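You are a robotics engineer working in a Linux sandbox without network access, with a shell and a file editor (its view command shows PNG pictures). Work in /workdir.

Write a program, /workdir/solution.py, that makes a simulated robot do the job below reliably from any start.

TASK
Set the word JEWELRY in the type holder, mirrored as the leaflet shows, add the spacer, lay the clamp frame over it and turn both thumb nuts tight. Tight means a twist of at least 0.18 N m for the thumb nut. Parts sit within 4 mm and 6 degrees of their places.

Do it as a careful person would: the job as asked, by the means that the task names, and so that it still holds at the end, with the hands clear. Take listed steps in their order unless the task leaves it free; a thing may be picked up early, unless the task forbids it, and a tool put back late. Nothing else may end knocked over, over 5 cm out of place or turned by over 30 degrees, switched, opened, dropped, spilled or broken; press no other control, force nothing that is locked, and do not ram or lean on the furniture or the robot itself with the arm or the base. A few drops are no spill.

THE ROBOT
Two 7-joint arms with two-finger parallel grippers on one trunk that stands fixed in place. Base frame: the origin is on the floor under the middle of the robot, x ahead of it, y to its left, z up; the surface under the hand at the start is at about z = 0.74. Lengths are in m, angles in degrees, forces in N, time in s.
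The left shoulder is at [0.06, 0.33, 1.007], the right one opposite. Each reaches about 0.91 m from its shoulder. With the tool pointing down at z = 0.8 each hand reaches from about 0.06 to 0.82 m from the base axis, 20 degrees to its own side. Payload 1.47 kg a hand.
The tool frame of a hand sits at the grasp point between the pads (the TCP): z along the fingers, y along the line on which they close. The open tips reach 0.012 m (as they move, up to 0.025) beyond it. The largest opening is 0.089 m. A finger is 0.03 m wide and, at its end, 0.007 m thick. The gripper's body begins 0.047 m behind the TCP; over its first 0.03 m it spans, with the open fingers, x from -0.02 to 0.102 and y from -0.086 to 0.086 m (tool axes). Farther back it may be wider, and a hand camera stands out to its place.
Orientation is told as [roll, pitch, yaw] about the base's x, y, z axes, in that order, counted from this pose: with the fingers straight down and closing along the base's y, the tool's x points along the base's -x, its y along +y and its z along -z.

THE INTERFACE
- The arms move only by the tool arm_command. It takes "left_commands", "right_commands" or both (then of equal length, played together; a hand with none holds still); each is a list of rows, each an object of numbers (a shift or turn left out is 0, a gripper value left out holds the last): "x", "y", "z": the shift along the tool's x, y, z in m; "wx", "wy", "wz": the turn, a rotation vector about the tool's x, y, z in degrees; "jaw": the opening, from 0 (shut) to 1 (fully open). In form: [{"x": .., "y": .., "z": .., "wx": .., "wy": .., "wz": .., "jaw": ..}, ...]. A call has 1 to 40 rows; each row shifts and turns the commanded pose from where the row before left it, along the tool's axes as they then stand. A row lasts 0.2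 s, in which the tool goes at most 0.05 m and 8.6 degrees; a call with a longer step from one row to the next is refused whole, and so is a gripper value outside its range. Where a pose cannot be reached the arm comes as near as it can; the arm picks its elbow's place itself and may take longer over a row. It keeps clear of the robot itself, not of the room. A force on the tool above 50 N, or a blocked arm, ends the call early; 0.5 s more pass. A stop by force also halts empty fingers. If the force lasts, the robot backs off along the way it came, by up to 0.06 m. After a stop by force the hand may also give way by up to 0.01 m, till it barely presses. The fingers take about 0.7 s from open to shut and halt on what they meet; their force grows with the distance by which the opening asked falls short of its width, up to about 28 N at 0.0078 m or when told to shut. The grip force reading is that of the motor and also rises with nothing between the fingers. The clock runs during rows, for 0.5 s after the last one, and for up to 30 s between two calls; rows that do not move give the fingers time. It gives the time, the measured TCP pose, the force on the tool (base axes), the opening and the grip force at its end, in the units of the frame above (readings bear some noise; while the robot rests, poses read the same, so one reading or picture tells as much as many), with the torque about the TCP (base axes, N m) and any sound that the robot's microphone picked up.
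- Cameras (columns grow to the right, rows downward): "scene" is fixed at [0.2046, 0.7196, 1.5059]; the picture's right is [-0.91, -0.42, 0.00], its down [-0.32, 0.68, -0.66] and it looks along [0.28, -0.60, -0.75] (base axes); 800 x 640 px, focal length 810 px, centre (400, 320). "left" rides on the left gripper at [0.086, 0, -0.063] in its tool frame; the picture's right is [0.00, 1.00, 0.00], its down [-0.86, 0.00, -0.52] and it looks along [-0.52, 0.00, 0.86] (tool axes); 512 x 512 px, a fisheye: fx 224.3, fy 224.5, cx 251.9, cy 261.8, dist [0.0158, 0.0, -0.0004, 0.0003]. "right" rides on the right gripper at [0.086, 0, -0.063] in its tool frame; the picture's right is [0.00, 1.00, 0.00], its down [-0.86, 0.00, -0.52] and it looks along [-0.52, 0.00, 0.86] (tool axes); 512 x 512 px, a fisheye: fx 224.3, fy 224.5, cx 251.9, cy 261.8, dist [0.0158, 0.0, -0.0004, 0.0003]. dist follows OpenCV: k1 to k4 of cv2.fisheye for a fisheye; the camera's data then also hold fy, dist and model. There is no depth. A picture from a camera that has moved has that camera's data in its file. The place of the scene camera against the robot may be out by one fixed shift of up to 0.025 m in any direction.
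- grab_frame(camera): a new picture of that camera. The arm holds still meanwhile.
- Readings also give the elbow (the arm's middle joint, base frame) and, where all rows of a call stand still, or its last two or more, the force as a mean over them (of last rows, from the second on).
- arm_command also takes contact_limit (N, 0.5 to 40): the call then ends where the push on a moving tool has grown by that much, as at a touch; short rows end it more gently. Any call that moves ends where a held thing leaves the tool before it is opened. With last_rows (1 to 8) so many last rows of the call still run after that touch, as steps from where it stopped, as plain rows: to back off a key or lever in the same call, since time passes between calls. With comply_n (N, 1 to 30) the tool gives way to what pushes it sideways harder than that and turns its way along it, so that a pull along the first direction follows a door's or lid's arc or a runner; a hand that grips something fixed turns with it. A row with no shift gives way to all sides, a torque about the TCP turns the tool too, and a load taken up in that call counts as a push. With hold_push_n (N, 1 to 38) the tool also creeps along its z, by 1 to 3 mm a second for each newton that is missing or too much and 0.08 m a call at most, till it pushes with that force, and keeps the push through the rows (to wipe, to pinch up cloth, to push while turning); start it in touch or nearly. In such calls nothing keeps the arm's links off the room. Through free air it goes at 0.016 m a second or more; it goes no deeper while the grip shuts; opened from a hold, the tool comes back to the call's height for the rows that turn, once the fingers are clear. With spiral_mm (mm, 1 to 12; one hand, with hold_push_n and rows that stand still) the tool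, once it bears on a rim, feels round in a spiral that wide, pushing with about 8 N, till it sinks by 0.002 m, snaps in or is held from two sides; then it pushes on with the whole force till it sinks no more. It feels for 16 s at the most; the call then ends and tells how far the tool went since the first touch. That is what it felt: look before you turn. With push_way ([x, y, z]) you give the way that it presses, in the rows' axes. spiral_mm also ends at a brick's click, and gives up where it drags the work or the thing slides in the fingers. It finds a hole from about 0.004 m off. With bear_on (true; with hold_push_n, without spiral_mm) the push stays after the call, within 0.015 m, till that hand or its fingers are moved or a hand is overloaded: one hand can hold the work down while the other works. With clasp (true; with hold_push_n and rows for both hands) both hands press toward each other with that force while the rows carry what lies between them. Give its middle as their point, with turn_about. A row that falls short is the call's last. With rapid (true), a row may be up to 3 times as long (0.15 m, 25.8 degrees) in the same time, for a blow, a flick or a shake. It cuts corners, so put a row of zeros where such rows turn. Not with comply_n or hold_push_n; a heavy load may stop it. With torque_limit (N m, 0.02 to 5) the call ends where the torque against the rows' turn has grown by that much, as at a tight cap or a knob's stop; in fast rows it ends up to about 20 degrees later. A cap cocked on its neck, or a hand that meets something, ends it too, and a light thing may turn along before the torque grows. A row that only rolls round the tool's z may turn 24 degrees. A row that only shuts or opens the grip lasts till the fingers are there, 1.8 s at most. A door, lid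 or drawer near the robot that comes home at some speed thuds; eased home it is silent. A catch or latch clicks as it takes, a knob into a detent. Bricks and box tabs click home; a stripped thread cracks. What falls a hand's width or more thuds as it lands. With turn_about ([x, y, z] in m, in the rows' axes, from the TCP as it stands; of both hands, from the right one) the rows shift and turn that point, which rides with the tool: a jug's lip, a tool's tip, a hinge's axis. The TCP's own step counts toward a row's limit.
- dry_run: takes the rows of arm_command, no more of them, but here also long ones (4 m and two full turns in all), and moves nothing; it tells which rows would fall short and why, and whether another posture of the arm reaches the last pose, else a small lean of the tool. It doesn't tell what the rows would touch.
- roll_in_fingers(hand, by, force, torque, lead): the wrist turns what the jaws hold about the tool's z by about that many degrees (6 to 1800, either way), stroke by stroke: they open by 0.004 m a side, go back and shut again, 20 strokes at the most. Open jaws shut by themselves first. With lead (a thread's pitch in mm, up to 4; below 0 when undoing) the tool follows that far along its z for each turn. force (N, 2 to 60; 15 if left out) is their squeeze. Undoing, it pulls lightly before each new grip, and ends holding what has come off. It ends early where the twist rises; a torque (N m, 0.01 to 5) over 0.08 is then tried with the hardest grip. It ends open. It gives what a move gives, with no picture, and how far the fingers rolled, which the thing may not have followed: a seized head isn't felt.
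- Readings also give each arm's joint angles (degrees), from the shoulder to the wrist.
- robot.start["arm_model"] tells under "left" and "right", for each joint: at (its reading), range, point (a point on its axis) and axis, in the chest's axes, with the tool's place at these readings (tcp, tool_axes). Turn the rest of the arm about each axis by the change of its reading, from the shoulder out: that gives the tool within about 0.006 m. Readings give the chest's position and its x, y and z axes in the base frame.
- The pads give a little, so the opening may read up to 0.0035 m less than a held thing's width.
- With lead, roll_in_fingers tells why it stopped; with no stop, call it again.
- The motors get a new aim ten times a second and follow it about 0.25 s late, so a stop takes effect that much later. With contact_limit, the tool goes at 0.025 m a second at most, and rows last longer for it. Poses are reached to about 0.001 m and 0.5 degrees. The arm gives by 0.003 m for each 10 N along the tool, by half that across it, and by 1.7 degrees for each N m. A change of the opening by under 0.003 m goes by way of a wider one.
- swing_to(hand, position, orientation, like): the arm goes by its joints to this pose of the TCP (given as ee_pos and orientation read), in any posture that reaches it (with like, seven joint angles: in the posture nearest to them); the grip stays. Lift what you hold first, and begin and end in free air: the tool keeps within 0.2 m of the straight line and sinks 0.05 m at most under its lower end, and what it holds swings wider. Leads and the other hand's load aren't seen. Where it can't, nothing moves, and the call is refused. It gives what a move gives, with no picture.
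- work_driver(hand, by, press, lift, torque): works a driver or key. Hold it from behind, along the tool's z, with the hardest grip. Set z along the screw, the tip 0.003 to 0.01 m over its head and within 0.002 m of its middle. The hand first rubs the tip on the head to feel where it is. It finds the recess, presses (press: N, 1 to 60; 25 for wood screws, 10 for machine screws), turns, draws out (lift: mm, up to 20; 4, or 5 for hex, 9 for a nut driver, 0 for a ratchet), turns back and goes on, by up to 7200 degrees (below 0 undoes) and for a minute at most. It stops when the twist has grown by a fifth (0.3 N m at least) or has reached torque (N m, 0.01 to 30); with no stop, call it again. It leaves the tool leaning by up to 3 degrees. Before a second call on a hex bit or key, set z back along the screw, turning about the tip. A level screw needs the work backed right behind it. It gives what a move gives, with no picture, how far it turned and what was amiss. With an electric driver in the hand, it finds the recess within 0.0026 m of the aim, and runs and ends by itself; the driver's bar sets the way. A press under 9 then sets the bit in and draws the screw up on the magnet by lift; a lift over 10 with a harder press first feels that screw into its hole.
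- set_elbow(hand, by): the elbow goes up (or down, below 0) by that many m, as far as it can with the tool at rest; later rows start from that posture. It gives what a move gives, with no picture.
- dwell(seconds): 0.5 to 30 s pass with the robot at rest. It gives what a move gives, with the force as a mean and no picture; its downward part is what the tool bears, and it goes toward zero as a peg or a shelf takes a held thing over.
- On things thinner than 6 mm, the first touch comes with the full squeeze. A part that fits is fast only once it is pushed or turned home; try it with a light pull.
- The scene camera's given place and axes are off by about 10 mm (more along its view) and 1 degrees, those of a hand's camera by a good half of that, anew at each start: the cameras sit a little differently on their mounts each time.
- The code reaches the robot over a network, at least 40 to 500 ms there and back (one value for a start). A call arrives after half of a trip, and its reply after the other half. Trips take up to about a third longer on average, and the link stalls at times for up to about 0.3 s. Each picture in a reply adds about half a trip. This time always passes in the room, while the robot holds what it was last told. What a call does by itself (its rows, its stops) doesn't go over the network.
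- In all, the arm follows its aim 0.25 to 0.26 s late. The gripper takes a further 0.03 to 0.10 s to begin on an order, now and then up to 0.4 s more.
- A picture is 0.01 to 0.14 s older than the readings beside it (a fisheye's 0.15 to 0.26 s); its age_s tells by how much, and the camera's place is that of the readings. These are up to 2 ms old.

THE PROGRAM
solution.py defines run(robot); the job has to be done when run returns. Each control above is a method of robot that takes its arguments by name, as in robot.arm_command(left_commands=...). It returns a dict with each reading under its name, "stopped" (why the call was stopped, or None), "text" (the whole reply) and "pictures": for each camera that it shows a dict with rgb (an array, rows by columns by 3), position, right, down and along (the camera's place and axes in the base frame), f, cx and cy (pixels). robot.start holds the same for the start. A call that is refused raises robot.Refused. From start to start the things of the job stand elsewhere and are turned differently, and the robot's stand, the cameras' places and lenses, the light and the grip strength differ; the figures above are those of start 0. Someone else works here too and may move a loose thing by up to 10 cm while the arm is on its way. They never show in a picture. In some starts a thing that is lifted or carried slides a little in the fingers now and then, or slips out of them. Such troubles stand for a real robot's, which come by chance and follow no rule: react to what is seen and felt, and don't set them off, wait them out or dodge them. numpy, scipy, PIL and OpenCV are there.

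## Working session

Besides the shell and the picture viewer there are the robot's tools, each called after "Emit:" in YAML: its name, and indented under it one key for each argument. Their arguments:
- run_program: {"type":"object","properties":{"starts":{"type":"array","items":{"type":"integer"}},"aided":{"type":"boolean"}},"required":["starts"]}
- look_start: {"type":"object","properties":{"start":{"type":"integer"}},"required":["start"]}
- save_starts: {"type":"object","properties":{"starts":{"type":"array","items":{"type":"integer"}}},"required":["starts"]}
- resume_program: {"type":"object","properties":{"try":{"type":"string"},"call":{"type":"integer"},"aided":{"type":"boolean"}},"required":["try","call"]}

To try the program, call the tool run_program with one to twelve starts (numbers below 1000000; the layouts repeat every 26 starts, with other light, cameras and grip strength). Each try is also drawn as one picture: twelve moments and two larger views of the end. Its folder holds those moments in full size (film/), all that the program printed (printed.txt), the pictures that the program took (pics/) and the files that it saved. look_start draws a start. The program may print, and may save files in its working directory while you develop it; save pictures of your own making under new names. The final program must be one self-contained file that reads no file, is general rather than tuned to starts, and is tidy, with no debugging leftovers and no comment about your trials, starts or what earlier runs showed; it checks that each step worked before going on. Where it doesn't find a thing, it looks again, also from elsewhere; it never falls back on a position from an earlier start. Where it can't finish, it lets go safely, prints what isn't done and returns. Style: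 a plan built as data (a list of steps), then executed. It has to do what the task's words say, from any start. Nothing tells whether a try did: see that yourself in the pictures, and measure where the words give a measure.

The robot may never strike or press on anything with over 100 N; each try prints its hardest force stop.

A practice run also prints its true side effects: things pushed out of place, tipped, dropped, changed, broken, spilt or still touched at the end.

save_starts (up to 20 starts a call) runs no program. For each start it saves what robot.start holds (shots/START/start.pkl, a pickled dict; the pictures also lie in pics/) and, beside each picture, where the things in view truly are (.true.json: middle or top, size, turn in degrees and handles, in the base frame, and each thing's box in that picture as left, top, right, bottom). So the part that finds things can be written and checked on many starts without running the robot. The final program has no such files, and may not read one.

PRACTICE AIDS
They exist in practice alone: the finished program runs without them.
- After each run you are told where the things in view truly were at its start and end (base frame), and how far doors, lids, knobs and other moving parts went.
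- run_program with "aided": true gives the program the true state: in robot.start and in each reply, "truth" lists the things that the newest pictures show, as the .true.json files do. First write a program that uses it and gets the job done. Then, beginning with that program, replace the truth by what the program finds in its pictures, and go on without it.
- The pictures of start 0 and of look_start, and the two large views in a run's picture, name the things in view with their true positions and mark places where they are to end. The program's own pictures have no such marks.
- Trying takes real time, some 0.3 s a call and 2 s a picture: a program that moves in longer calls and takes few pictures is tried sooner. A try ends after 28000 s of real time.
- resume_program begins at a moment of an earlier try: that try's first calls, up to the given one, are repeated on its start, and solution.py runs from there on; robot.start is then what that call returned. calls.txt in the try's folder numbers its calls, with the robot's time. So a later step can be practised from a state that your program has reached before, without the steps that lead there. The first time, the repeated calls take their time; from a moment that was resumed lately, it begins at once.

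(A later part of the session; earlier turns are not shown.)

```bash
cd /workdir/runs; cat 010_start6/log.txt | cut -c1-260
```

```text
   0.0 STEP set the letter J at place 1 call None
   0.0  swing left F[0.  0.5 0.3] J[  57  -24  -40  129  -16   71 -155]
   2.1  swing right F[-0.8  0.4 -0.2] J[  30   -4    0  116    0   68 -150]
   3.9  survey [0. 0. 0.]
  67.8  swing right F[0.4 0.2 0.2] J[ 51 -37 -58 130 -32  74 -82]
  86.8  holder [633.6  49.9 740. ] -90.03 clamp frame 0.80 t0; letter F 0.85 t0; letter P 0.78 t0; thumb nut 0.82 t0; letter F 0.83 t90; letter J 0.87 t0; thumb nut 0.83 t0; letter E 0.83 t0; letter W 0.86 t0; letter R 0.85 t0; letter Y 0.80 t0; letter E 0.75 
 112.9  swing left F[0.2 0.7 0.5] J[ 41 -30 -52 131 -25  70 -88]
 121.2  inspect letter J -> letter J m0.84 at [631.  264.7 760.5] y-115 t0 | true off [-0.   0.3 -0.5] dy1 t0 view 21
 121.2  pick left w20.9 gap5.0 grip [ 0.   0.  35.1] wind -108 -> -59 pitch 0 -> 0
 128.0   settled [-0.4 -0.3  0.4  0.1 -0.   0.1]
 133.5   picked letter J m0.84 at [631.1 265.3 760.5] y-114 t0 width 20.7 hold err [-0.4  0.  -0.6] F[ 0.  -0.4 -0.8] J[   8   31   -2  102    1   47 -108]
 137.6   hold kept | true off [ 0.1 -0.2  0.2] dy0 t0 view 23
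 139.8   settled [ 0.5 -0.1  1.  -0.2  0.1  0.1]
 143.6   felt True [56.3  0.7 14.1] r[-0.1 -0.2  0.1] F[ 0.7 -0.1  1. ] J[ 31  50  -2  72   2  58 -60]
 147.3   felt True [58.   1.  14.5] r[-0.1 -0.1  0.1] F[-0.2  1.4  0.1] J[ 32  51  -2  72   2  58 -60]
 152.2  checked 1 holder [633.6  49.9] -90.0 [([0.634, 0.05], -90.0)] | true off [ 1.4  0.1 -0.5] dy0 t0 view 24
 152.2 STEP set the letter E at place 2 call 68
 159.0  inspect letter E -> letter E m0.81 at [711.2 106.8 752.5] y-104 t0 | true off [-0.2  0.2 -0.5] dy-0 t0 view 26
 159.0  pick left w20.9 gap5.0 grip [-9.6  0.  35.1] wind -85 -> -61 pitch 0 -> 0
 165.2   settled [-0.4 -0.3 -0.8  0.1  0.1  0. ]
 170.7   picked letter E m0.81 at [711.4 107.2 752.5] y-104 t0 width 20.8 hold err [-1.   0.   0.1] F[ 0.1 -0.1  0.5] J[ 17  55   1  62  -1  63 -85]
 173.8   hold kept | true off [-0.   0.2 -0.1] dy0 t0 view 28
 176.0   settled [ 0.  -0.1  0.3  0.1 -0.2  0.2]
 179.4   felt True [42.7  0.4 14.1] r[0.2 0.1 0.2] F[-1.5  0.1  1. ] J[ 30  48  -1  77   1  55 -61]
 183.3   felt True [44.8  0.4 14.2] r[0.2 0.1 0.2] F[ 0.8  1.1 -0.8] J[ 30  48  -1  77   1  56 -61]
 188.2  checked 2 holder [633.6  49.9] -90.0 [([0.634, 0.05], -90.0)] | true off [ 0.4 -0.3 -0.5] dy0 t0 view 29
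 188.2 STEP set the letter W at place 3 call 88
 194.6  inspect letter W -> letter W m0.86 at [491.  302.6 752.5] y-114 t0 | true off [-0.   0.4 -0.5] dy-0 t0 view 31
 194.6  pick left w20.9 gap5.0 grip [-5.4  0.  35.1] wind -110 -> -62 pitch 0 -> 0
 200.0   settled [ 0.4  0.4  0.1 -0.   0.   0.1]
 205.8   picked letter W m0.86 at [491.1 303.  752.5] y-114 t0 width 21.0 hold err [ 0.5  0.  -0.1] F[ 0.1 -0.1 -1.1] J[   0   11    2  136   -1   33 -110]
 210.3   hold kept | true off [ 0.3 -0.5 -0.4] dy0 t0 view 33
 212.5   settled [-0.2  0.6 -0.3  0.   0.2  0. ]
 216.0   felt True [22.   0.5 14.2] r[-0.2 -0.   0. ] F[ 0.3 -0.7 -0.2] J[ 24  46   4  80  -4  55 -61]
 220.3   felt True [25.5  0.5 15.1] r[-0.2 -0.   0. ] F[ 0.2  0.6 -0.9] J[ 24  46   4  79  -4  55 -60]
 225.2  checked 3 holder [633.6  49.9] -90.0 [([0.634, 0.05], -90.0)] | true off [ 0.4 -0.4 -0.5] dy0 t0 view 34
 225.2 STEP set the letter E at place 4 call 108
 235.8  inspect letter E -> letter E m0.69 at [ 649.1 -105.2  752.5] y15 t0 | true off [-0.1  0.2 -0.5] dy-0 t0 view 36
 235.8  pick right w20.9 gap5.0 grip [-9.6  0.  35.1] wind 5 -> 123 pitch 0 -> 0
 246.5   settled [ 0.2 -0.6  0.6  0.  -0.1  0. ]
 251.9   picked letter E m0.69 at [ 648.  -104.7  752.5] y14 t0 width 20.6 hold err [ 1.4  0.  -1. ] F[-0.5  0.1 -0.6] J[ 35  42 -17  88  14  52  -2]
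 256.6   hold kept | true off [-0.4 -1.3  0.4] dy-0 t0 view 38
 258.9   settled [-0.2  0.7  1.4 -0.   0.2  0.2]
 262.5   felt True [ 3.2 -0.1 13.8] r[-0.1 -0.   0.2] F[ 1.2 -0.1  1.5] J[ 50  62 -31  58  29  67 112]
 266.4   felt True [ 6.  -0.3 13.6] r[-0.2 -0.   0.1] F[1.4 1.1 0.2] J[ 50  61 -31  59  29  67 111]
 275.5  checked 4 holder [633.6  49.9] -90.0 [([0.634, 0.05], -90.0)] | true off [-0.6 -0.5 -0.5] dy0 t0 view 39
 275.5 STEP set the letter L at place 5 call 129
 279.9  swing right F[-0.5 -0.9  0.2] J[   4  -18  -22  132   -8   66 -103]
 287.1  inspect letter F -> letter L m0.85 at [592.3 375.5 746.6] y-5 t90 | true off [-0.3  0.5  0.4] dy49 t90 view 41
 287.1  RESTAGE letter L m0.85 at [592.3 375.5 746.6] y-5 t90 2
 287.1  pick left w26.8 gap5.0 grip [-26.    0.    5.5] wind -98 -> 0 pitch -14 -> -14
 294.6   settled [-0.3 -0.3  0.8 -0.  -0.1 -0.1]
 299.7   picked letter L m0.85 at [592.4 376.3 746.6] y57 t90 width 26.8 hold err [-0.5  0.  -0.4] F[-0.6 -1.1 -0.9] J[ 18  27 -19 115 -10  39 -86]
 302.1  TROUBLE Trying again: the part has slipped out of the fingers. call 142 at [576. 264. 835.] width 0.0 F[-0.1 -1.2 -0.6] J[ 27  23 -16 111  -8  52 -65]
 302.1  WIDE LOOK
 314.2    noted letter L m0.76 at [646.7 349.8 760.2] y-116 t101 | true off [ 0.3  0.2 -0.2] dy-179 t101
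 320.3  checked 4 holder [633.6  49.9] -90.0 [([0.634, 0.05], -90.0)] | true off [-0.6 -0.5 -0.5] dy0 t0 view 47
 320.3 STEP set the letter L at place 5 call 152
 326.9  inspect letter L -> letter L m0.72 at [646.9 350.1 760.2] y-115 t101 | true off [ 0.1 -0.1 -0.2] dy-180 t101 view 49
 326.9  RESTAGE letter L m0.72 at [646.9 350.1 760.2] y-115 t101 1
 326.9  pick left w13.3 gap5.0 grip [ 0.  19.1 26. ] wind -28 -> -98 pitch 56 -> -30
 336.5   settled [-0.1  0.1  0.3 -0.  -0.1  0.2]
 342.2   picked letter L m0.72 at [646.7 350.2 760.2] y-116 t101 width 13.6 hold err [-0.7  0.   0. ] F[-0.4  0.3 -0.6] J[ -23   26   15  124  124   30 -155]
 348.9   hold CHANGED [ 2.1  0.   0.2  0.   6.7 -0. ] | true off [-0.2  0.6  0.6] dy-180 t15 view 51
 352.3   felt False [ 112.  -118.9    8.3] r[20.9  7.5 38.8] F[ 0.2  0.4 -0.8] J[  99   64  -62   96   32   49 -106]
 354.9   felt True [ 113.9 -119.7    2.8] r[20.8  7.5 38.8] F[ 0.4  0.3 -0.5] J[  99   65  -62   96   32   49 -106]
 357.7 STEP set the letter L at place 5 call 168
 362.1  swing left F[-0.6  0.1  0.6] J[ 108   26 -135  132   20   68 -127]
 371.9  inspect letter L -> letter L m0.76 at [515.2 -62.5 752.5] y-50 t0 | true off [-0.2  0.5  0.5] dy-1 t0 view 53
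 371.9  pick left w20.9 gap5.0 grip [-10.2   0.   35.1] wind -9 -> -65 pitch 0 -> 0
 383.2   settled [ 0.6  0.3  0.1 -0.1  0.2 -0.2]
 388.9   picked letter L m0.76 at [515.1 -62.2 752.5] y-50 t0 width 20.7 hold err [-1.1  0.  -0.5] F[-0.8 -0.7 -0.8] J[ 25  36  18  97 -14  48  -1]
 392.4   hold kept | true off [-0.4  0.4  0.5] dy-0 t0 view 55
 394.6   settled [ 0.2 -0.1 -0.8 -0.1 -0.1  0.2]
 398.0   felt True [-11.6   0.1  13.8] r[ 0.1 -0.1  0.2] F[ 0.1  0.2 -0.6] J[  8  45  22  86 -19  53 -55]
 402.2   felt True [-7.5  0.3 14.3] r[ 0.2 -0.1  0.1] F[-0.1  1.5  0.1] J[  8  45  22  85 -19  54 -54]
 407.1  checked 5 holder [633.6  49.9] -90.0 [([0.634, 0.05], -90.0)] | true off [ 0.4 -0.8 -0.5] dy0 t0 view 56
 407.1 STEP set the letter R at place 6 call 191
 413.5  inspect letter R -> letter R m0.85 at [573.9 403.1 752.5] y-6 t0 | true off [ 0.1 -0.1  0.5] dy0 t0 view 58
 413.5  pick left w20.9 gap5.0 grip [-8.6  0.  35.1] wind -14 -> -66 pitch 0 -> 0
 423.9   settled [-0.8 -0.2  0.   0.   0.   0.4]
 429.4   picked letter R m0.85 at [573.4 403.3 752.5] y-6 t0 width 20.6 hold err [-0.8  0.   0. ] F[-0.2  0.1 -1.4] J[-16  22   8 119  -5  39 -11]
 434.1   hold kept | true off [-0.5 -0.   0.4] dy0 t0 view 60
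 436.3   settled [-0.4  0.4  0.2 -0.2 -0.1 -0.2]
 440.2   felt True [-25.4   0.2  14. ] r[-0.1  0.  -0.2] F[ 0.5 -0.2 -0.3] J[  3  45  26  86 -23  54 -54]
 444.2   felt True [-22.7   0.1  14.5] r[-0.1  0.  -0.2] F[-0.5  0.4 -1. ] J[  4  45  26  86 -23  54 -54]
 448.9  checked 6 holder [633.6  49.9] -90.0 [([0.634, 0.05], -90.0)] | true off [ 0.4 -1.  -0.5] dy0 t0 view 61
 448.9 STEP set the letter Y at place 7 call 213
 456.3  inspect letter Y -> letter Y m0.88 at [564.8  20.9 752.5] y98 t0 | true off [ 0.2  0.1 -0.5] dy-0 t0 view 63
 456.3  pick left w20.9 gap5.0 grip [-8.1  0.  35.1] wind -49 -> 111 pitch 0 -> 0
 461.4  swing left F[-0.3  0.5 -0.2] J[ -56  -21   32  132   12   66 -121]
 468.9   settled [-0.1  0.4  0.2 -0.2 -0.1 -0.1]
 474.4   picked letter Y m0.88 at [565.   21.6 752.5] y97 t0 width 21.2 hold err [-0.1  0.  -0.2] F[ 0.2  0.4 -0.2] J[ 19  37  15  96 -12  48 -43]
 480.7   hold CHANGED [ 1.3  0.   1.4  0.   2.2 -0. ] | true off [ 0.2 -0.  -1.9] dy0 t1 view 65
 482.9   settled [-0.4 -0.1 -0.  -0.  -0.2  0.1]
 486.3   felt True [-42.5   0.2  15.8] r[ 0.2 -0.   0.1] F[0.4 0.2 0.3] J[ 33  40 -15  91  15  50 102]
 490.5   felt True [-40.1   0.6  15.9] r[ 0.2 -0.   0.1] F[-0.2  1.2 -1. ] J[ 33  41 -15  90  15  50 102]
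 495.4  checked 7 holder [633.6  49.9] -90.0 [([0.634, 0.05], -90.0)] | true off [ 0.4 -0.3 -0.5] dy0 t0 view 66
 495.4 STEP set the spacer at place 8 call 235
 502.1  swing left F[-0.1 -0.2  0.1] J[  12  -20  -29  132  -10   66 -102]
 509.9  inspect spacer -> spacer m0.71 at [768.1 -80.4 750.6] y82 t0 | true off [ 0.9  0.4 -0.6] dy-0 t0 view 68
 509.9  RESTAGE spacer m0.71 at [768.1 -80.4 750.6] y82 t0 2
 509.9  pick right w13.8 gap5.0 grip [ 0.   1.1 30. ] wind 27 -> 0 pitch 15 -> 14
 519.1   settled [ 0.3 -0.1  0.  -0.2 -0.1 -0.2]
 524.9   picked spacer m0.71 at [767.8 -79.9 750.6] y83 t0 width 14.0 hold err [-0.7  0.   1.3] F[-0.5 -0.6  0.1] J[ 33  63 -22  57  15  50  24]
 529.0   hold kept | true off [0.8 0.4 0.4] dy-0 t0 view 70
 532.4   felt False [  30.4 -114.2    5.8] r[ 0.2 -0.2 37.3] F[0.1 0.5 0. ] J[ 49  29 -11 118  15  19 -11]
 535.1   felt True [  30.4 -113.5   -0. ] r[ 0.2 -0.2 37.3] F[-0.2  0.   0.3] J[ 49  30 -11 118  16  19 -11]
 537.9 STEP set the spacer at place 8 call 253
 546.2  inspect spacer -> spacer m0.84 at [520.3  20.2 750.6] y129 t0 | true off [ 0.7 -0.2  0.4] dy-2 t0 view 72
 546.2  pick left w20.9 gap5.0 grip [ 9.9  0.  35.1] wind -17 -> -69 pitch 0 -> 0
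 556.9   settled [ 0.3  0.1 -0.3 -0.3  0.1  0.1]
 562.6   picked spacer m0.84 at [520.7  20.2 750.6] y128 t0 width 20.7 hold err [-0.5  0.   0. ] F[ 0.2 -0.1 -0.4] J[ 17  29  18 110 -12  43 -10]
 565.8   hold kept | true off [ 0.1 -0.4  0.3] dy0 t1 view 74
 569.3   settled [ 0.3 -0.2  0.6  0.1 -0.2 -0.2]
 572.2   felt False [-55.1   0.9  24.5] r[-0.1 -0.2 -0.1] F[ 0.5  4.1 -0.5] J[  5  40  20  90 -17  52 -59]
 575.6   felt True [-55.4   0.8  13.8] r[ 0.2  0.1 -0.1] F[-0.2  1.2 -1. ] J[  4  42  20  90 -17  51 -60]
 580.1  checked 8 holder [633.6  49.9] -90.0 [([0.634, 0.05], -90.0)] | true off [ 0.4 -1.3 -0.6] dy-180 t0 view 75
 580.1 STEP lay the clamp frame over the type call 274
 590.1  inspect clamp frame -> clamp frame m0.87 at [ 622.9 -243.2  755.9] y-150 t0 | true off [0.1 0.2 0.1] dy-180 t0 view 77
 590.1  pick right w44.0 gap5.0 grip [ 0.   0.  21.4] wind -21 -> -56 pitch 0 -> 0
 600.5   settled [ 0.6  0.6  0.   0.2 -0.2 -0.3]
 606.4   picked clamp frame m0.87 at [ 622.8 -242.7  755.9] y-150 t0 width 44.1 hold err [-0.4  0.   0.1] F[-0.6  0.5 -0.9] J[ 25  33 -19 104  14  45 -30]
 610.7   hold kept | true off [-0.2  0.4  0. ] dy-180 t0 view 79
 615.6   settled [-0.6 -0.1  0.4 -0.  -0.1  0. ]
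 619.6   felt True [ 0.1 -0.6 28.6] r[-0.  -0.  -0.2] F[ 2.7 -0.1 -1.9] J[ 35  56  -3  62   3  62 -58]
 624.3  AMISS ['letter E', 'letter L', 'letter R', 'spacer', 'clamp frame']
 631.5  sorted: seated 3 strays ['letter E m1.00 at [633.5  39.7 766.5] y-90 t0', 'letter L m1.00 at [633.5  54.  766.5] y-90 t0', 'letter R m1.00 at [633.5  69.2 766.5] y-90 t0', 'letter Y m1.00 at [633.6  86.5 766.5] y-90 t0', 'spacer m1.00 at [633.6 102.5 7
 631.5  checked 3 holder [633.5  46.1] -90.1 [([0.634, 0.05], -90.0)] | true off [ 0.5  3.4 -0.5] dy0 t0 view 82
 631.5 STEP set the letter E at place 4 call 301
 660.4    noted letter Y m0.48 at [630.5  74.2 772.7] y118 t30 | true off [ 3.5 15.8 -6.7] dy152 t0
 660.4    dropped from list letter L m1.00 at [633.5  54.  766.5] y-90 t0 | true off [ 0.5  3.  -0.5] dy0 t0
 660.4    dropped from list letter R m1.00 at [633.5  69.2 766.5] y-90 t0 | true off [ 0.5  2.8 -0.5] dy0 t0
 660.4    dropped from list letter Y m1.00 at [633.6  86.5 766.5] y-90 t0 | true off [ 0.4  3.5 -0.5] dy0 t0
 660.4  WIDE LOOK
 673.3    noted letter L m0.50 at [632.9  83.4 768.5] y-112 t20 | true off [  1.1 -26.4  -2.5] dy22 t0
 673.3    noted letter R m0.51 at [635.   58.3 765.6] y-92 t9 | true off [-1.  13.7  0.4] dy2 t0
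 673.3    dropped from list letter E m1.00 at [633.5  39.7 766.5] y-90 t0 | true off [ 0.5  3.3 -0.5] dy0 t0
 673.3    dropped from list letter Y m0.48 at [630.5  74.2 772.7] y118 t30 | true off [ 3.5 15.8 -6.7] dy152 t0
 673.3  inspect spacer -> none  view 88
 685.7  AMISS ['letter J', 'letter E', 'letter W']
 693.1  sorted: seated 3 strays ['clamp frame m1.00 at [633.5  46.1 765.6] y-90 t0', 'letter L m0.50 at [632.9  83.4 768.5] y-112 t20', 'letter R m0.51 at [635.   58.3 765.6] y-92 t9']
 693.1  checked 3 holder [633.9  42.6] -90.0 [([0.634, 0.05], -90.0)] | true off [ 0.1  6.9 -0.5] dy-0 t0 view 91
 693.1 STEP set the letter E at place 4 call 320
 706.1    noted letter E m0.49 at [633.2  57.9 767.8] y-93 t14 | true off [  0.8 -14.9  -1.8] dy3 t0
 706.1    dropped from list letter R m0.51 at [635.   58.3 765.6] y-92 t9 | true off [-1.  13.7  0.4] dy2 t0
 706.1  WIDE LOOK
 722.5    noted letter L m0.51 at [632.9  58.3 776.7] y-86 t18 | true off [  1.1  -1.3 -10.7] dy-4 t0
 722.5    noted letter L m0.51 at [633.1  83.4 768.8] y-107 t21 | true off [  0.9 -26.4  -2.8] dy17 t0
 722.5    dropped from list letter E m0.49 at [633.2  57.9 767.8] y-93 t14 | true off [  0.8 -14.9  -1.8] dy3 t0
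 722.5  inspect letter L -> none  view 97
 734.9  AMISS ['letter J', 'letter E', 'letter W']
 742.4  sorted: seated 3 strays ['clamp frame m1.00 at [633.5  46.1 765.6] y-90 t0', 'letter L m0.51 at [632.9  58.3 776.7] y-86 t18', 'letter L m0.51 at [633.1  83.4 768.8] y-107 t21']
 742.4  checked 3 holder [633.9  42.6] -90.0 [([0.634, 0.05], -90.0)] | true off [ 0.1  6.9 -0.5] dy-0 t0 view 100
 742.4 STEP set the letter E at place 4 call 338
 756.2    noted clamp frame m0.71 at [633.3  49.9 766.2] y-90 t0 | true off [-0.3  0.1 -0.2] dy-180 t0
 756.2    dropped from list clamp frame m1.00 at [633.5  46.1 765.6] y-90 t0 | true off [-0.5  3.9  0.4] dy-180 t0
 756.2    dropped from list letter L m0.51 at [632.9  58.3 776.7] y-86 t18 | true off [  1.1  -1.3 -10.7] dy-4 t0
 756.2  inspect letter L -> letter Y m0.70 at [632.3  89.1 765.4] y-90 t7 | true off [1.7 0.9 0.6] dy0 t0 view 102
 756.2  RESTAGE letter Y m0.70 at [632.3  89.1 765.4] y-90 t7 1
 756.2  TROUBLE Trying again: no hand can take the letter Y. call 342 at [633. 132. 834.] width 0.0888 F[ 0.6  0.4 -0.8] J[  -5   38   31   91  -22   57 -146]
 771.2  AMISS ['letter J', 'letter E', 'letter W']
 778.7  sorted: seated 3 strays ['letter Y m0.70 at [632.3  89.1 765.4] y-90 t7', 'clamp frame m0.71 at [633.3  49.9 766.2] y-90 t0']
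 778.7  checked 3 holder [633.9  42.6] -90.0 [([0.634, 0.05], -90.0)] | true off [ 0.1  6.9 -0.5] dy-0 t0 view 105
 778.7 STEP set the letter E at place 4 call 348
 791.8  WIDE LOOK
< truncated lines 167-197 >
...t [633.8 105.1 764.6] y90 t0 3
 990.4  pick left w20.9 gap5.0 grip [12.   0.  35.6] wind -69 -> -101 pitch 0 -> 0
1005.1   settled [ 0.2 -0.1  0.7  0.2 -0.3 -0.1]
1010.5   picked spacer m0.98 at [633.9 105.5 764.6] y91 t0 width 21.2 hold err [ 0.1  0.  -0.2] F[-0.2  1.   0.2] J[ 22  37  -2  91   1  51 -69]
1013.6   hold kept | true off [ 0.1  0.  -0.1] dy-1 t0 view 136
1016.9   felt False [  29.2 -113.     6.7] r[  0.    0.1 -43.5] F[-0.6  0.1  0.2] J[ 26  31   8 107  -6  42 -97]
1019.4   felt True [  30.3 -112.7    0.3] r[  0.    0.1 -43.5] F[ 0.4 -0.6  0.9] J[ 26  32   8 107  -6  42 -97]
1025.1  checked 3 holder [633.8  49.9] -90.0 [([0.634, 0.05], -90.0)] | true off [ 0.2 -0.4 -0.5] dy0 t0 view 137
1025.1 STEP set the letter E at place 4 call 434
1032.2  inspect letter Y -> letter Y m0.71 at [633.8  89.1 766.5] y-89 t0 | true off [ 0.2  0.9 -0.5] dy-1 t0 view 139
1032.2  RESTAGE letter Y m0.71 at [633.8  89.1 766.5] y-89 t0 3
1032.2  pick left w20.9 gap5.0 grip [ 0.   0.  35.6] wind -66 -> -100 pitch 0 -> 0
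1055.1   settled [-0.3 -0.4 -0.9  0.2 -0.1 -0. ]
1060.6   picked letter Y m0.71 at [633.7  90.4 766.5] y-92 t0 width 21.0 hold err [0.3 0.  0.2] F[-1.  -0.3 -1.7] J[ 23  39  -1  88   0  53 -69]
1064.3   hold kept | true off [-0.8 -0.8 -0.1] dy1 t0 view 141
1067.5   felt False [ 130.  -113.6    6.8] r[  0.   -0.1 -51.6] F[ 0.5  0.4 -2.2] J[ 33  41  10  90  -9  49 -95]
1070.3   felt True [ 130.3 -113.5    0. ] r[  0.1  -0.  -51.6] F[-0.1 -0.5  0.3] J[ 33  42  10  90  -9  49 -94]
1076.2  checked 3 holder [633.8  49.9] -90.0 [([0.634, 0.05], -90.0)] | true off [ 0.2 -0.4 -0.5] dy0 t0 view 142
1076.2 STEP set the letter E at place 4 call 454
1083.3  inspect letter L -> letter L m0.81 at [633.9  57.1 766.5] y-90 t0 | true off [ 0.1 -0.1 -0.5] dy-0 t0 view 144
1083.3  RESTAGE letter L m0.81 at [633.9  57.1 766.5] y-90 t0 2
1083.3  pick left w20.9 gap5.0 grip [-12.    0.   35.6] wind -65 -> -101 pitch 0 -> 0
1092.4   settled [ 0.2  0.4 -0.3 -0.  -0.1 -0.1]
1097.9   picked letter L m0.81 at [634.   57.2 766.5] y-90 t0 width 21.2 hold err [0.8 0.  0.2] F[-0.6  1.8  0.3] J[ 24  41   0  86   0  54 -66]
1101.4   hold kept | true off [-0.4 -0.3 -0. ] dy1 t0 view 146
1104.6   felt False [  50.  -194.3    5.2] r[  0.   -0.1 -51.1] F[-0.5  0.  -1.2] J[ 29  23  11 120  -7  37 -97]
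1107.3   felt True [  50.6 -193.5   -0.2] r[  0.   -0.1 -51. ] F[ 1.  -0.4  0.3] J[ 29  24  11 120  -7  36 -96]
1113.2  checked 3 holder [633.8  49.9] -90.0 [([0.634, 0.05], -90.0)] | true off [ 0.2 -0.4 -0.5] dy0 t0 view 147
1113.2 STEP set the letter E at place 4 call 473
1120.3  inspect letter E -> letter E m0.71 at [632.2  42.6 766.5] y-88 t0 | true off [ 0.8  0.4 -0.5] dy-2 t0 view 149
1120.3  pick left w20.9 gap5.0 grip [-9.6  0.  35.1] wind -62 -> -64 pitch 0 -> 0
1134.6   settled [-0.4  0.4  0.  -0.2 -0.2 -0.3]
1140.1   picked letter E m0.71 at [631.7  42.8 766.5] y-91 t0 width 21.2 hold err [-0.5  0.   0.6] F[ 0.3  0.3 -0.2] J[ 25  42   0  83   0  54 -65]
1142.2   hold kept | true off [ 0.5  0.9 -0.2] dy1 t0 view 151
1144.4   settled [-0.5  0.2  0.   0.1  0.1 -0.1]
1147.9   felt False [ 2.3 -0.4 13.8] r[-0.  -0.1 -0.1] F[-0.1 -0.5  2.5] J[ 25  44   1  84  -1  52 -64]
1152.3   felt True [ 7.8 -0.3 13.8] r[-0.1  0.  -0.1] F[-0.3  1.4  2.9] J[ 25  44   1  83  -1  53 -64]
1157.2  checked 4 holder [633.8  49.9] -90.0 [([0.634, 0.05], -90.0)] | true off [-0.8 -0.5 -0.5] dy0 t0 view 152
1157.2 STEP set the letter L at place 5 call 494
1164.7  inspect letter L -> letter L m0.82 at [440.5  -0.8 752.5] y-140 t0 | true off [-0.5  0.8  0.5] dy-0 t0 view 154
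1164.7  pick left w20.9 gap5.0 grip [-10.2   0.   35.1] wind -100 -> -65 pitch 0 -> 0
1170.4   settled [ 0.4  0.3 -0.6 -0.1  0.  -0. ]
1175.9   picked letter L m0.82 at [440.9  -0.3 752.5] y-140 t0 width 20.8 hold err [0.  0.  0.2] F[ 0.5  0.3 -0.5] J[ 25  22  15 120  -9  39 -94]
1179.5   hold kept | true off [-0.5 -0.7 -0.8] dy0 t0 view 156
1183.0   settled [-0.1  0.5  0.3 -0.1 -0.1 -0.1]
1186.8   felt True [-10.4   0.9  13.8] r[ 0.1 -0.1 -0.1] F[-0.1 -0.6  0.8] J[ 22  43   2  86  -2  52 -65]
1191.0   felt True [-7.7  0.5 14. ] r[0.1 0.  0. ] F[0.5 0.8 0.8] J[ 23  43   2  85  -2  52 -64]
1195.7  checked 5 holder [633.8  49.9] -90.0 [([0.634, 0.05], -90.0)] | true off [ 0.2 -0.8 -0.5] dy0 t0 view 157
1195.7 STEP set the letter R at place 6 call 515
1206.2    noted letter R m0.70 at [506.1 -91.3 752.5] y-140 t0 | true off [-0.1  0.3  0.5] dy0 t0
1206.2  inspect letter Y -> letter Y m0.69 at [519.1 -80.9 752.5] y-141 t0 | true off [ 0.9 -0.1 -0.5] dy-0 t0 view 159
1218.1  inspect letter R -> letter R m0.70 at [506.2 -91.5 752.5] y-141 t0 | true off [-0.2  0.5  0.5] dy1 t0 view 161
1218.1  RESTAGE letter R m0.70 at [506.2 -91.5 752.5] y-141 t0 2
1218.1  pick right w20.9 gap5.0 grip [ 8.   0.  35.6] wind -11 -> -100 pitch 0 -> 0
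1232.9   settled [ 0.7 -0.4 -0.5 -0.3  0.3  0.1]
1238.6   picked letter R m0.70 at [504.8 -91.8 752.5] y-140 t0 width 20.8 hold err [-0.  0.  1.] F[ 0.1 -0.5 -1.3] J[ 31  20  -3 122   2  39 -13]
1243.1   hold kept | true off [-1.3  0.8  0.2] dy0 t1 view 163
1246.4   felt False [  50.2 -193.6    5.2] r[-0.1  0.2 50.9] F[ 0.4  0.  -0.6] J[ 26  24  14 120  -9  37 -95]
1249.0   felt True [  50.  -193.5   -0.3] r[ 0.   0.2 50.9] F[-0.2  0.  -0.3] J[ 26  24  14 120  -9  36 -94]
1251.8 STEP set the letter R at place 6 call 538
1257.6  inspect letter R -> letter R m0.79 at [439.    0.9 752.5] y-40 t0 | true off [-0.   0.1  0.5] dy1 t0 view 165
1257.6  pick left w20.9 gap5.0 grip [-8.6  0.  35.1] wind 1 -> -66 pitch 0 -> 0
1269.1   settled [ 0.7 -0.   0.2 -0.1 -0.   0.2]
1274.6   picked letter R m0.79 at [438.8   0.9 752.5] y-39 t0 width 21.0 hold err [ 1.6  0.  -0.3] F[ 0.3 -0.2 -0.7] J[ 21  20  20 123 -11  38  10]
1278.3   hold kept | true off [ 0.1 -0.3 -0.2] dy-0 t0 view 167
1280.6   settled [-0.4 -0.4  0.3  0.1 -0.  -0.3]
1284.1   felt True [-26.2  -0.4  14.1] r[ 0.   0.1 -0.3] F[1.3 0.3 1.1] J[  6  44  21  87 -18  53 -56]
1288.5   felt True [-22.6  -0.5  13.9] r[ 0.   0.1 -0.3] F[ 0.8  2.3 -0.6] J[  7  44  21  87 -19  53 -56]
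1293.2  checked 6 holder [633.8  49.9] -90.0 [([0.634, 0.05], -90.0)] | true off [-0.9 -1.  -0.5] dy0 t0 view 168
1293.2 STEP set the letter Y at place 7 call 559
1303.9  inspect letter Y -> letter Y m0.75 at [519.9 -80.6 752.5] y-140 t0 | true off [ 0.1 -0.4  0.5] dy-1 t0 view 170
1303.9  pick left w20.9 gap5.0 grip [-8.1  0.  35.1] wind -98 -> -68 pitch 0 -> 0
1317.8   settled [ 0.6  0.1  0.4  0.1 -0.1  0. ]
1323.3   picked letter Y m0.75 at [520.4 -80.5 752.5] y-140 t0 width 20.5 hold err [-1.3  0.  -0.5] F[-0.5  0.2 -0.3] J[ 17  45  31  88 -26  54 -84]
1327.0   hold kept | true off [-0.2 -0.7  0. ] dy-0 t0 view 172
1330.6   settled [ 0.4 -0.2  0.3 -0.  -0.2 -0.1]
1334.2   felt True [-43.    0.7  13.9] r[ 0.1 -0.  -0.1] F[ 1.2  0.6 -0.1] J[  6  42  20  89 -17  51 -58]
1338.3   felt True [-40.2   0.7  14.1] r[-0.1 -0.2  0. ] F[ 0.6  0.1 -0.2] J[  6  43  20  88 -17  52 -58]
1343.0  checked 7 holder [633.8  49.9] -90.0 [([0.634, 0.05], -90.0)] | true off [ 1.1 -1.3 -0.5] dy0 t0 view 173
1343.0 STEP set the spacer at place 8 call 584
1350.3  inspect spacer -> spacer m0.99 at [519.5  17.7 750.5] y45 t0 | true off [0.5 0.3 0.5] dy-0 t0 view 175
1350.3  pick left w20.9 gap5.0 grip [ 9.9  0.  35.1] wind -101 -> -69 pitch 0 -> 0
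1355.2  swing left F[ 0.2  0.3 -0.2] J[ -46  -19   23  133    9   65 -117]
1362.5   settled [-0.1 -0.1 -0.6  0.1  0.2 -0.1]
1368.0   picked spacer m0.99 at [519.9  18.  750.5] y46 t0 width 21.5 hold err [0.5 0.  0.2] F[ 0.6  0.2 -0.4] J[ 18  30  16 107 -12  44 -93]
1371.1   hold kept | true off [ 0.  -0.1  0.2] dy0 t1 view 177
1374.7   settled [ 0.3  0.5  0.7 -0.  -0.2 -0.1]
1377.6   felt False [-55.3  -0.3  24.3] r[-0.2 -0.2  0. ] F[-0.3  2.5  0.6] J[ 15  38   6  91  -6  50 -66]
1381.1   felt True [-55.3   0.   14.1] r[-0.3 -0.1  0. ] F[ 1.3  2.4 -0.4] J[ 15  39   6  92  -6  49 -66]
1385.6  checked 8 holder [633.8  49.9] -90.0 [([0.634, 0.05], -90.0)] | true off [ 0.1 -1.3 -0.5] dy-180 t0 view 178
1385.6 STEP lay the clamp frame over the type call 606
1395.7  inspect clamp frame -> clamp frame m0.87 at [ 621.8 -243.8  755.8] y-150 t0 | true off [0.2 0.8 0.2] dy-180 t0 view 180
1395.7  pick right w44.0 gap5.0 grip [ 0.   0.  21.4] wind -21 -> -56 pitch 0 -> 0
1403.4   settled [ 0.2 -0.1  0.2 -0.1  0.   0.2]
1409.2   picked clamp frame m0.87 at [ 621.5 -243.2  755.8] y-150 t0 width 44.1 hold err [-0.1  0.  -0.2] F[ 0.7 -0.7 -2. ] J[ 19  32 -12 104  10  44 -28]
1413.5   hold CHANGED [ 0.4 -0.1 -0.7  0.  -0.4  0. ] | true off [ 0.3  0.1 -0.9] dy-180 t1 view 182
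1418.6   settled [-0.  -0.1  0.1  0.1  0.2 -0.1]
1423.8   felt True [-0.4  0.7 24.6] r[-0.  -0.2 -0.2] F[-0.7  0.1  0. ] J[ 32  57   2  62  -2  62 -56]
1428.5  checked 9 holder [633.9  48.2] -90.1 [([0.634, 0.05], -90.0)] | true off [0.1 1.8 0.4] dy-180 t0 view 183
1428.5 STEP tighten the right thumb nut call 627
1432.9  swing right F[0.4 0.2 0.6] J[  -1  -18  -17  132   -5   65 -105]
1441.1  inspect thumb nut -> thumb nut m0.92 at [471.   86.9 747. ] y0 t0 | true off [-0.   0.1 -0. ] dy156 t0 view 185
1441.1  pick right w26.5 gap5.0 grip [ 0.   0.  28.9] wind -134 -> -63 pitch 0 -> 0
1452.6   settled [-0.2 -0.6 -0.1 -0.2 -0.2 -0.1]
1457.7   picked thumb nut m0.92 at [471.2  87.3 747. ] y0 t0 width 26.5 hold err [-0.9  0.  -0.3] F[ 0.1  0.  -0.7] J[  28   37   20   99  -17   47 -124]
1462.0   hold kept | true off [ 0.2  0.5 -0.1] dy157 t1 view 187
1466.7   settled [-0.4 -0.3 -0.3 -0.2 -0.   0.2]
1468.9   felt True [98.9 -0.1 36. ] r[ 0.1 -0.1  0.2] F[0.  0.7 0.8] J[ 24  43   3  82  -3  55 -62]
1531.3     roll_in_fingers None ['fingers rolled: 1140.0', 'strokes: 7']
1531.3   rolled 0.0 [97.1  0.5 33.2] r[  0.2  -0.5 -60. ] w39.3 F[-0.1  0.  -0.8] J[ 46  47 -28  82  24  57 163]
1591.0     roll_in_fingers None ['fingers rolled: 900.0', 'strokes: 6']
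1591.0   rolled 0.0 [96.8  0.6 30.7] r[ -0.4  -0.6 -60.3] w39.3 F[-0.9 -0.7 -1.1] J[ 45  46 -26  83  22  56 164]
1624.2     roll_in_fingers the twist at the wrist rose to the torque asked for ['fingers rolled: 260.0', 'strokes: 4', 'stopped: the twist at the wrist rose to the torque asked for']
1624.2   rolled 0.26 [97.3 -1.1 30.2] r[-0.5  0.  84.1] w40.5 F[ 0.3 -0.6  0. ] J[25 43  2 83 -2 53 33]
1631.0  checked 10 holder [633.9  48.2] -90.1 [([0.634, 0.05], -90.0)] | true off [-0.8  1.8  0. ] dy10 t0 view 188
1631.0 STEP tighten the left thumb nut call 653
1638.0  inspect thumb nut -> thumb nut m0.84 at [720. -85. 747.] y0 t0 | true off [0. 0. 0.] dy69 t0 view 190
1638.0  RESTAGE thumb nut m0.84 at [720. -85. 747.] y0 t0 1
1638.0  pick right w25.9 gap5.0 grip [ 0.   0.  27.9] wind 20 -> -50 pitch 0 -> 0
1648.0   settled [-0.1  0.3  0.2  0.1  0.   0.2]
1653.3   picked thumb nut m0.84 at [719.2 -84.3 747. ] y-0 t0 width 26.7 hold err [-0.4  0.  -0.2] F[ 0.7  1.6 -0.5] J[20 62  2 52 -2 67 21]
1657.6   hold kept | true off [-0.3  1.4 -0.5] dy74 t1 view 192
1661.2   felt False [   8.7 -114.5    6. ] r[ 0.   0.2 -1.4] F[ 0.5  0.1 -0.3] J[ 22  39  20  98 -17  46 -39]
1663.8   felt True [   8.8 -113.1    0.1] r[ 0.   0.2 -1.4] F[ 0.7 -0.1  0. ] J[ 22  40  20  97 -18  46 -39]
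1666.4 STEP tighten the left thumb nut call 669
1673.5  inspect thumb nut -> thumb nut m0.84 at [520.5  40.4 747. ] y-0 t0 | true off [ 0.5  0.6 -0. ] dy163 t0 view 194
1673.5  pick left w26.5 gap5.0 grip [ 0.   0.  28.9] wind -117 -> -132 pitch 0 -> 0
1679.1  swing right F[ 0.  -0.1 -0.4] J[ -41  -18   19  132    6   65 -116]
1686.6   settled [-0.4  0.3  0.7  0.2 -0.1  0.1]
1691.9   picked thumb nut m0.84 at [521.   40.5 747. ] y0 t0 width 26.1 hold err [-0.6  0.   0.3] F[-0.6  0.6 -0.6] J[  20   29   13  110  -10   42 -111]
1695.2   hold kept | true off [-0.3 -0.  -1.2] dy165 t1 view 196
1699.8   settled [ 0.6  0.3  0.4 -0.   0.2  0.1]
1701.4   felt True [-100.4    0.3   37.7] r[  0.2   0.2 -89.9] F[ 0.2  0.8 -0.8] J[   8   36   11   94   -8   51 -127]
1702.9   pressed [-100.3    0.3   37.7] r[  0.3   0.2 -89.9] F[-3.9  3.7  5.9] J[   8   36   11   94   -8   51 -127]
1705.0   hold kept | true off [ 0.2 -0.5 -2.2] dy165 t1 view 197
1708.4   settled [ 0.3 -0.6 -0.4 -0.3  0.1  0.1]
1709.8   felt True [-98.4   0.2  40.2] r[ -0.2   0.3 -89.9] F[ 0.3 -0.1 -0.1] J[   8   36   12   94   -8   51 -127]
1711.3   pressed [-98.3   0.7  40.1] r[ -0.2   0.2 -89.9] F[-2.7  1.3  6.3] J[   8   36   12   94   -9   51 -127]
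1713.4   hold kept | true off [ 0.   0.3 -2.4] dy165 t1 view 198
1715.4   settled [-0.5  0.4 -0.6  0.  -0.1 -0.3]
1717.0   felt True [-99.2  -0.4  40.1] r[ 0.1 -0.  89.7] F[ 0.6  0.3 -0.8] J[   8   36   12   94   -9   51 -127]
1734.3     arm_command None ['the left tool went since the first touch: [-0.0023, -0.0021, -0.0002]']
1734.3   pressed [-97.3  -2.1  39.7] r[ 0.6 -0.2 88.7] F[-0.3 -0.4  5.7] J[   7   36   13   95  -11   50 -127]
1734.3  TROUBLE Trying again: the thumb nut does not go in. call 699 at [631. 145. 809.] width 0.0261 F[-0.3 -0.4  5.7] J[   7   36   13   95  -11   50 -127]
1737.6   hold kept | true off [ 0.   0.  -2.3] dy165 t1 view 199
1741.0   felt False [   8.5 -114.     4.9] r[  0.5   0.4 -71.3] F[ 1.6 -0.3  0. ] J[ 19  31  14 110 -10  41 -92]
1742.8   felt True [   8.9 -113.8    2. ] r[  0.5   0.4 -71.3] F[ 0.3 -0.8  0.6] J[ 19  31  14 110 -10  40 -92]
1748.5  checked 10 holder [631.7  49.8] -89.1 [([0.632, 0.05], -89.0)] | true off [-0.1  0.2  0. ] dy10 t0 view 200
1748.5 STEP tighten the left thumb nut call 707
1756.0  inspect thumb nut -> thumb nut m0.93 at [519.8  39.  747. ] y-0 t0 | true off [ 0.2 -0.  -0. ] dy-176 t0 view 202
1756.0  pick left w26.5 gap5.0 grip [ 0.   0.  28.9] wind -117 -> 18 pitch 0 -> 0
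1761.5   settled [-0.   0.4  0.4  0.2 -0.3 -0. ]
1766.8   picked thumb nut m0.93 at [520.3  39.1 747. ] y0 t0 width 26.8 hold err [0.2 0.  0. ] F[-0.3  0.  -0.9] J[  15   29   18  110  -14   42 -108]
1772.6   hold kept | true off [ 0.9 -0.5 -0.2] dy-177 t1 view 204
1775.9   settled [-0.  -0.3  0.   0.1  0.   0.2]
1778.0   felt True [-99.2  -0.7  36. ] r[-0.1 -0.2 60.2] F[ 1.1  1.  -0.6] J[26 36 -9 96  7 50 15]
1839.6     roll_in_fingers None ['fingers rolled: 1100.0', 'strokes: 7']
1839.6   rolled 0.0 [-98.5   0.5  33.3] r[ 0.2 -1.1 40.1] w40.8 F[-0.4 -0.2  0. ] J[ -13   42   37   95  -29   52 -164]
1917.8     roll_in_fingers it turns too hard, or the strokes slip, at about 0.22 N m ['fingers rolled: 955.0', 'strokes: 8', 'stopped: it turns too hard, or the strokes slip, at about 0.22 N m']
1917.8   rolled 0.22 [-99.3  -0.2  31. ] r[ -0.7   0.5 -33.5] w40.3 F[-0.1  0.3  0.4] J[  2  37  19  96 -14  48 -66]
1935.3     roll_in_fingers the twist at the wrist rose to the torque asked for ['fingers rolled: 48.0', 'strokes: 2', 'stopped: the twist at the wrist rose to the torque asked for']
1935.3   rolled 0.26 [-98.6  -0.5  30.8] r[ -0.3   0.3 -36.7] w39.3 F[ 0.  -0.1 -0.3] J[  1  37  20  96 -15  49 -69]
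1940.1  checked 11 holder [631.7  49.8] -89.1 [([0.632, 0.05], -89.0)] | true off [-0.2  0.2  0. ] dy70 t0 view 205
1943.9 END cpu 250 views 206
```

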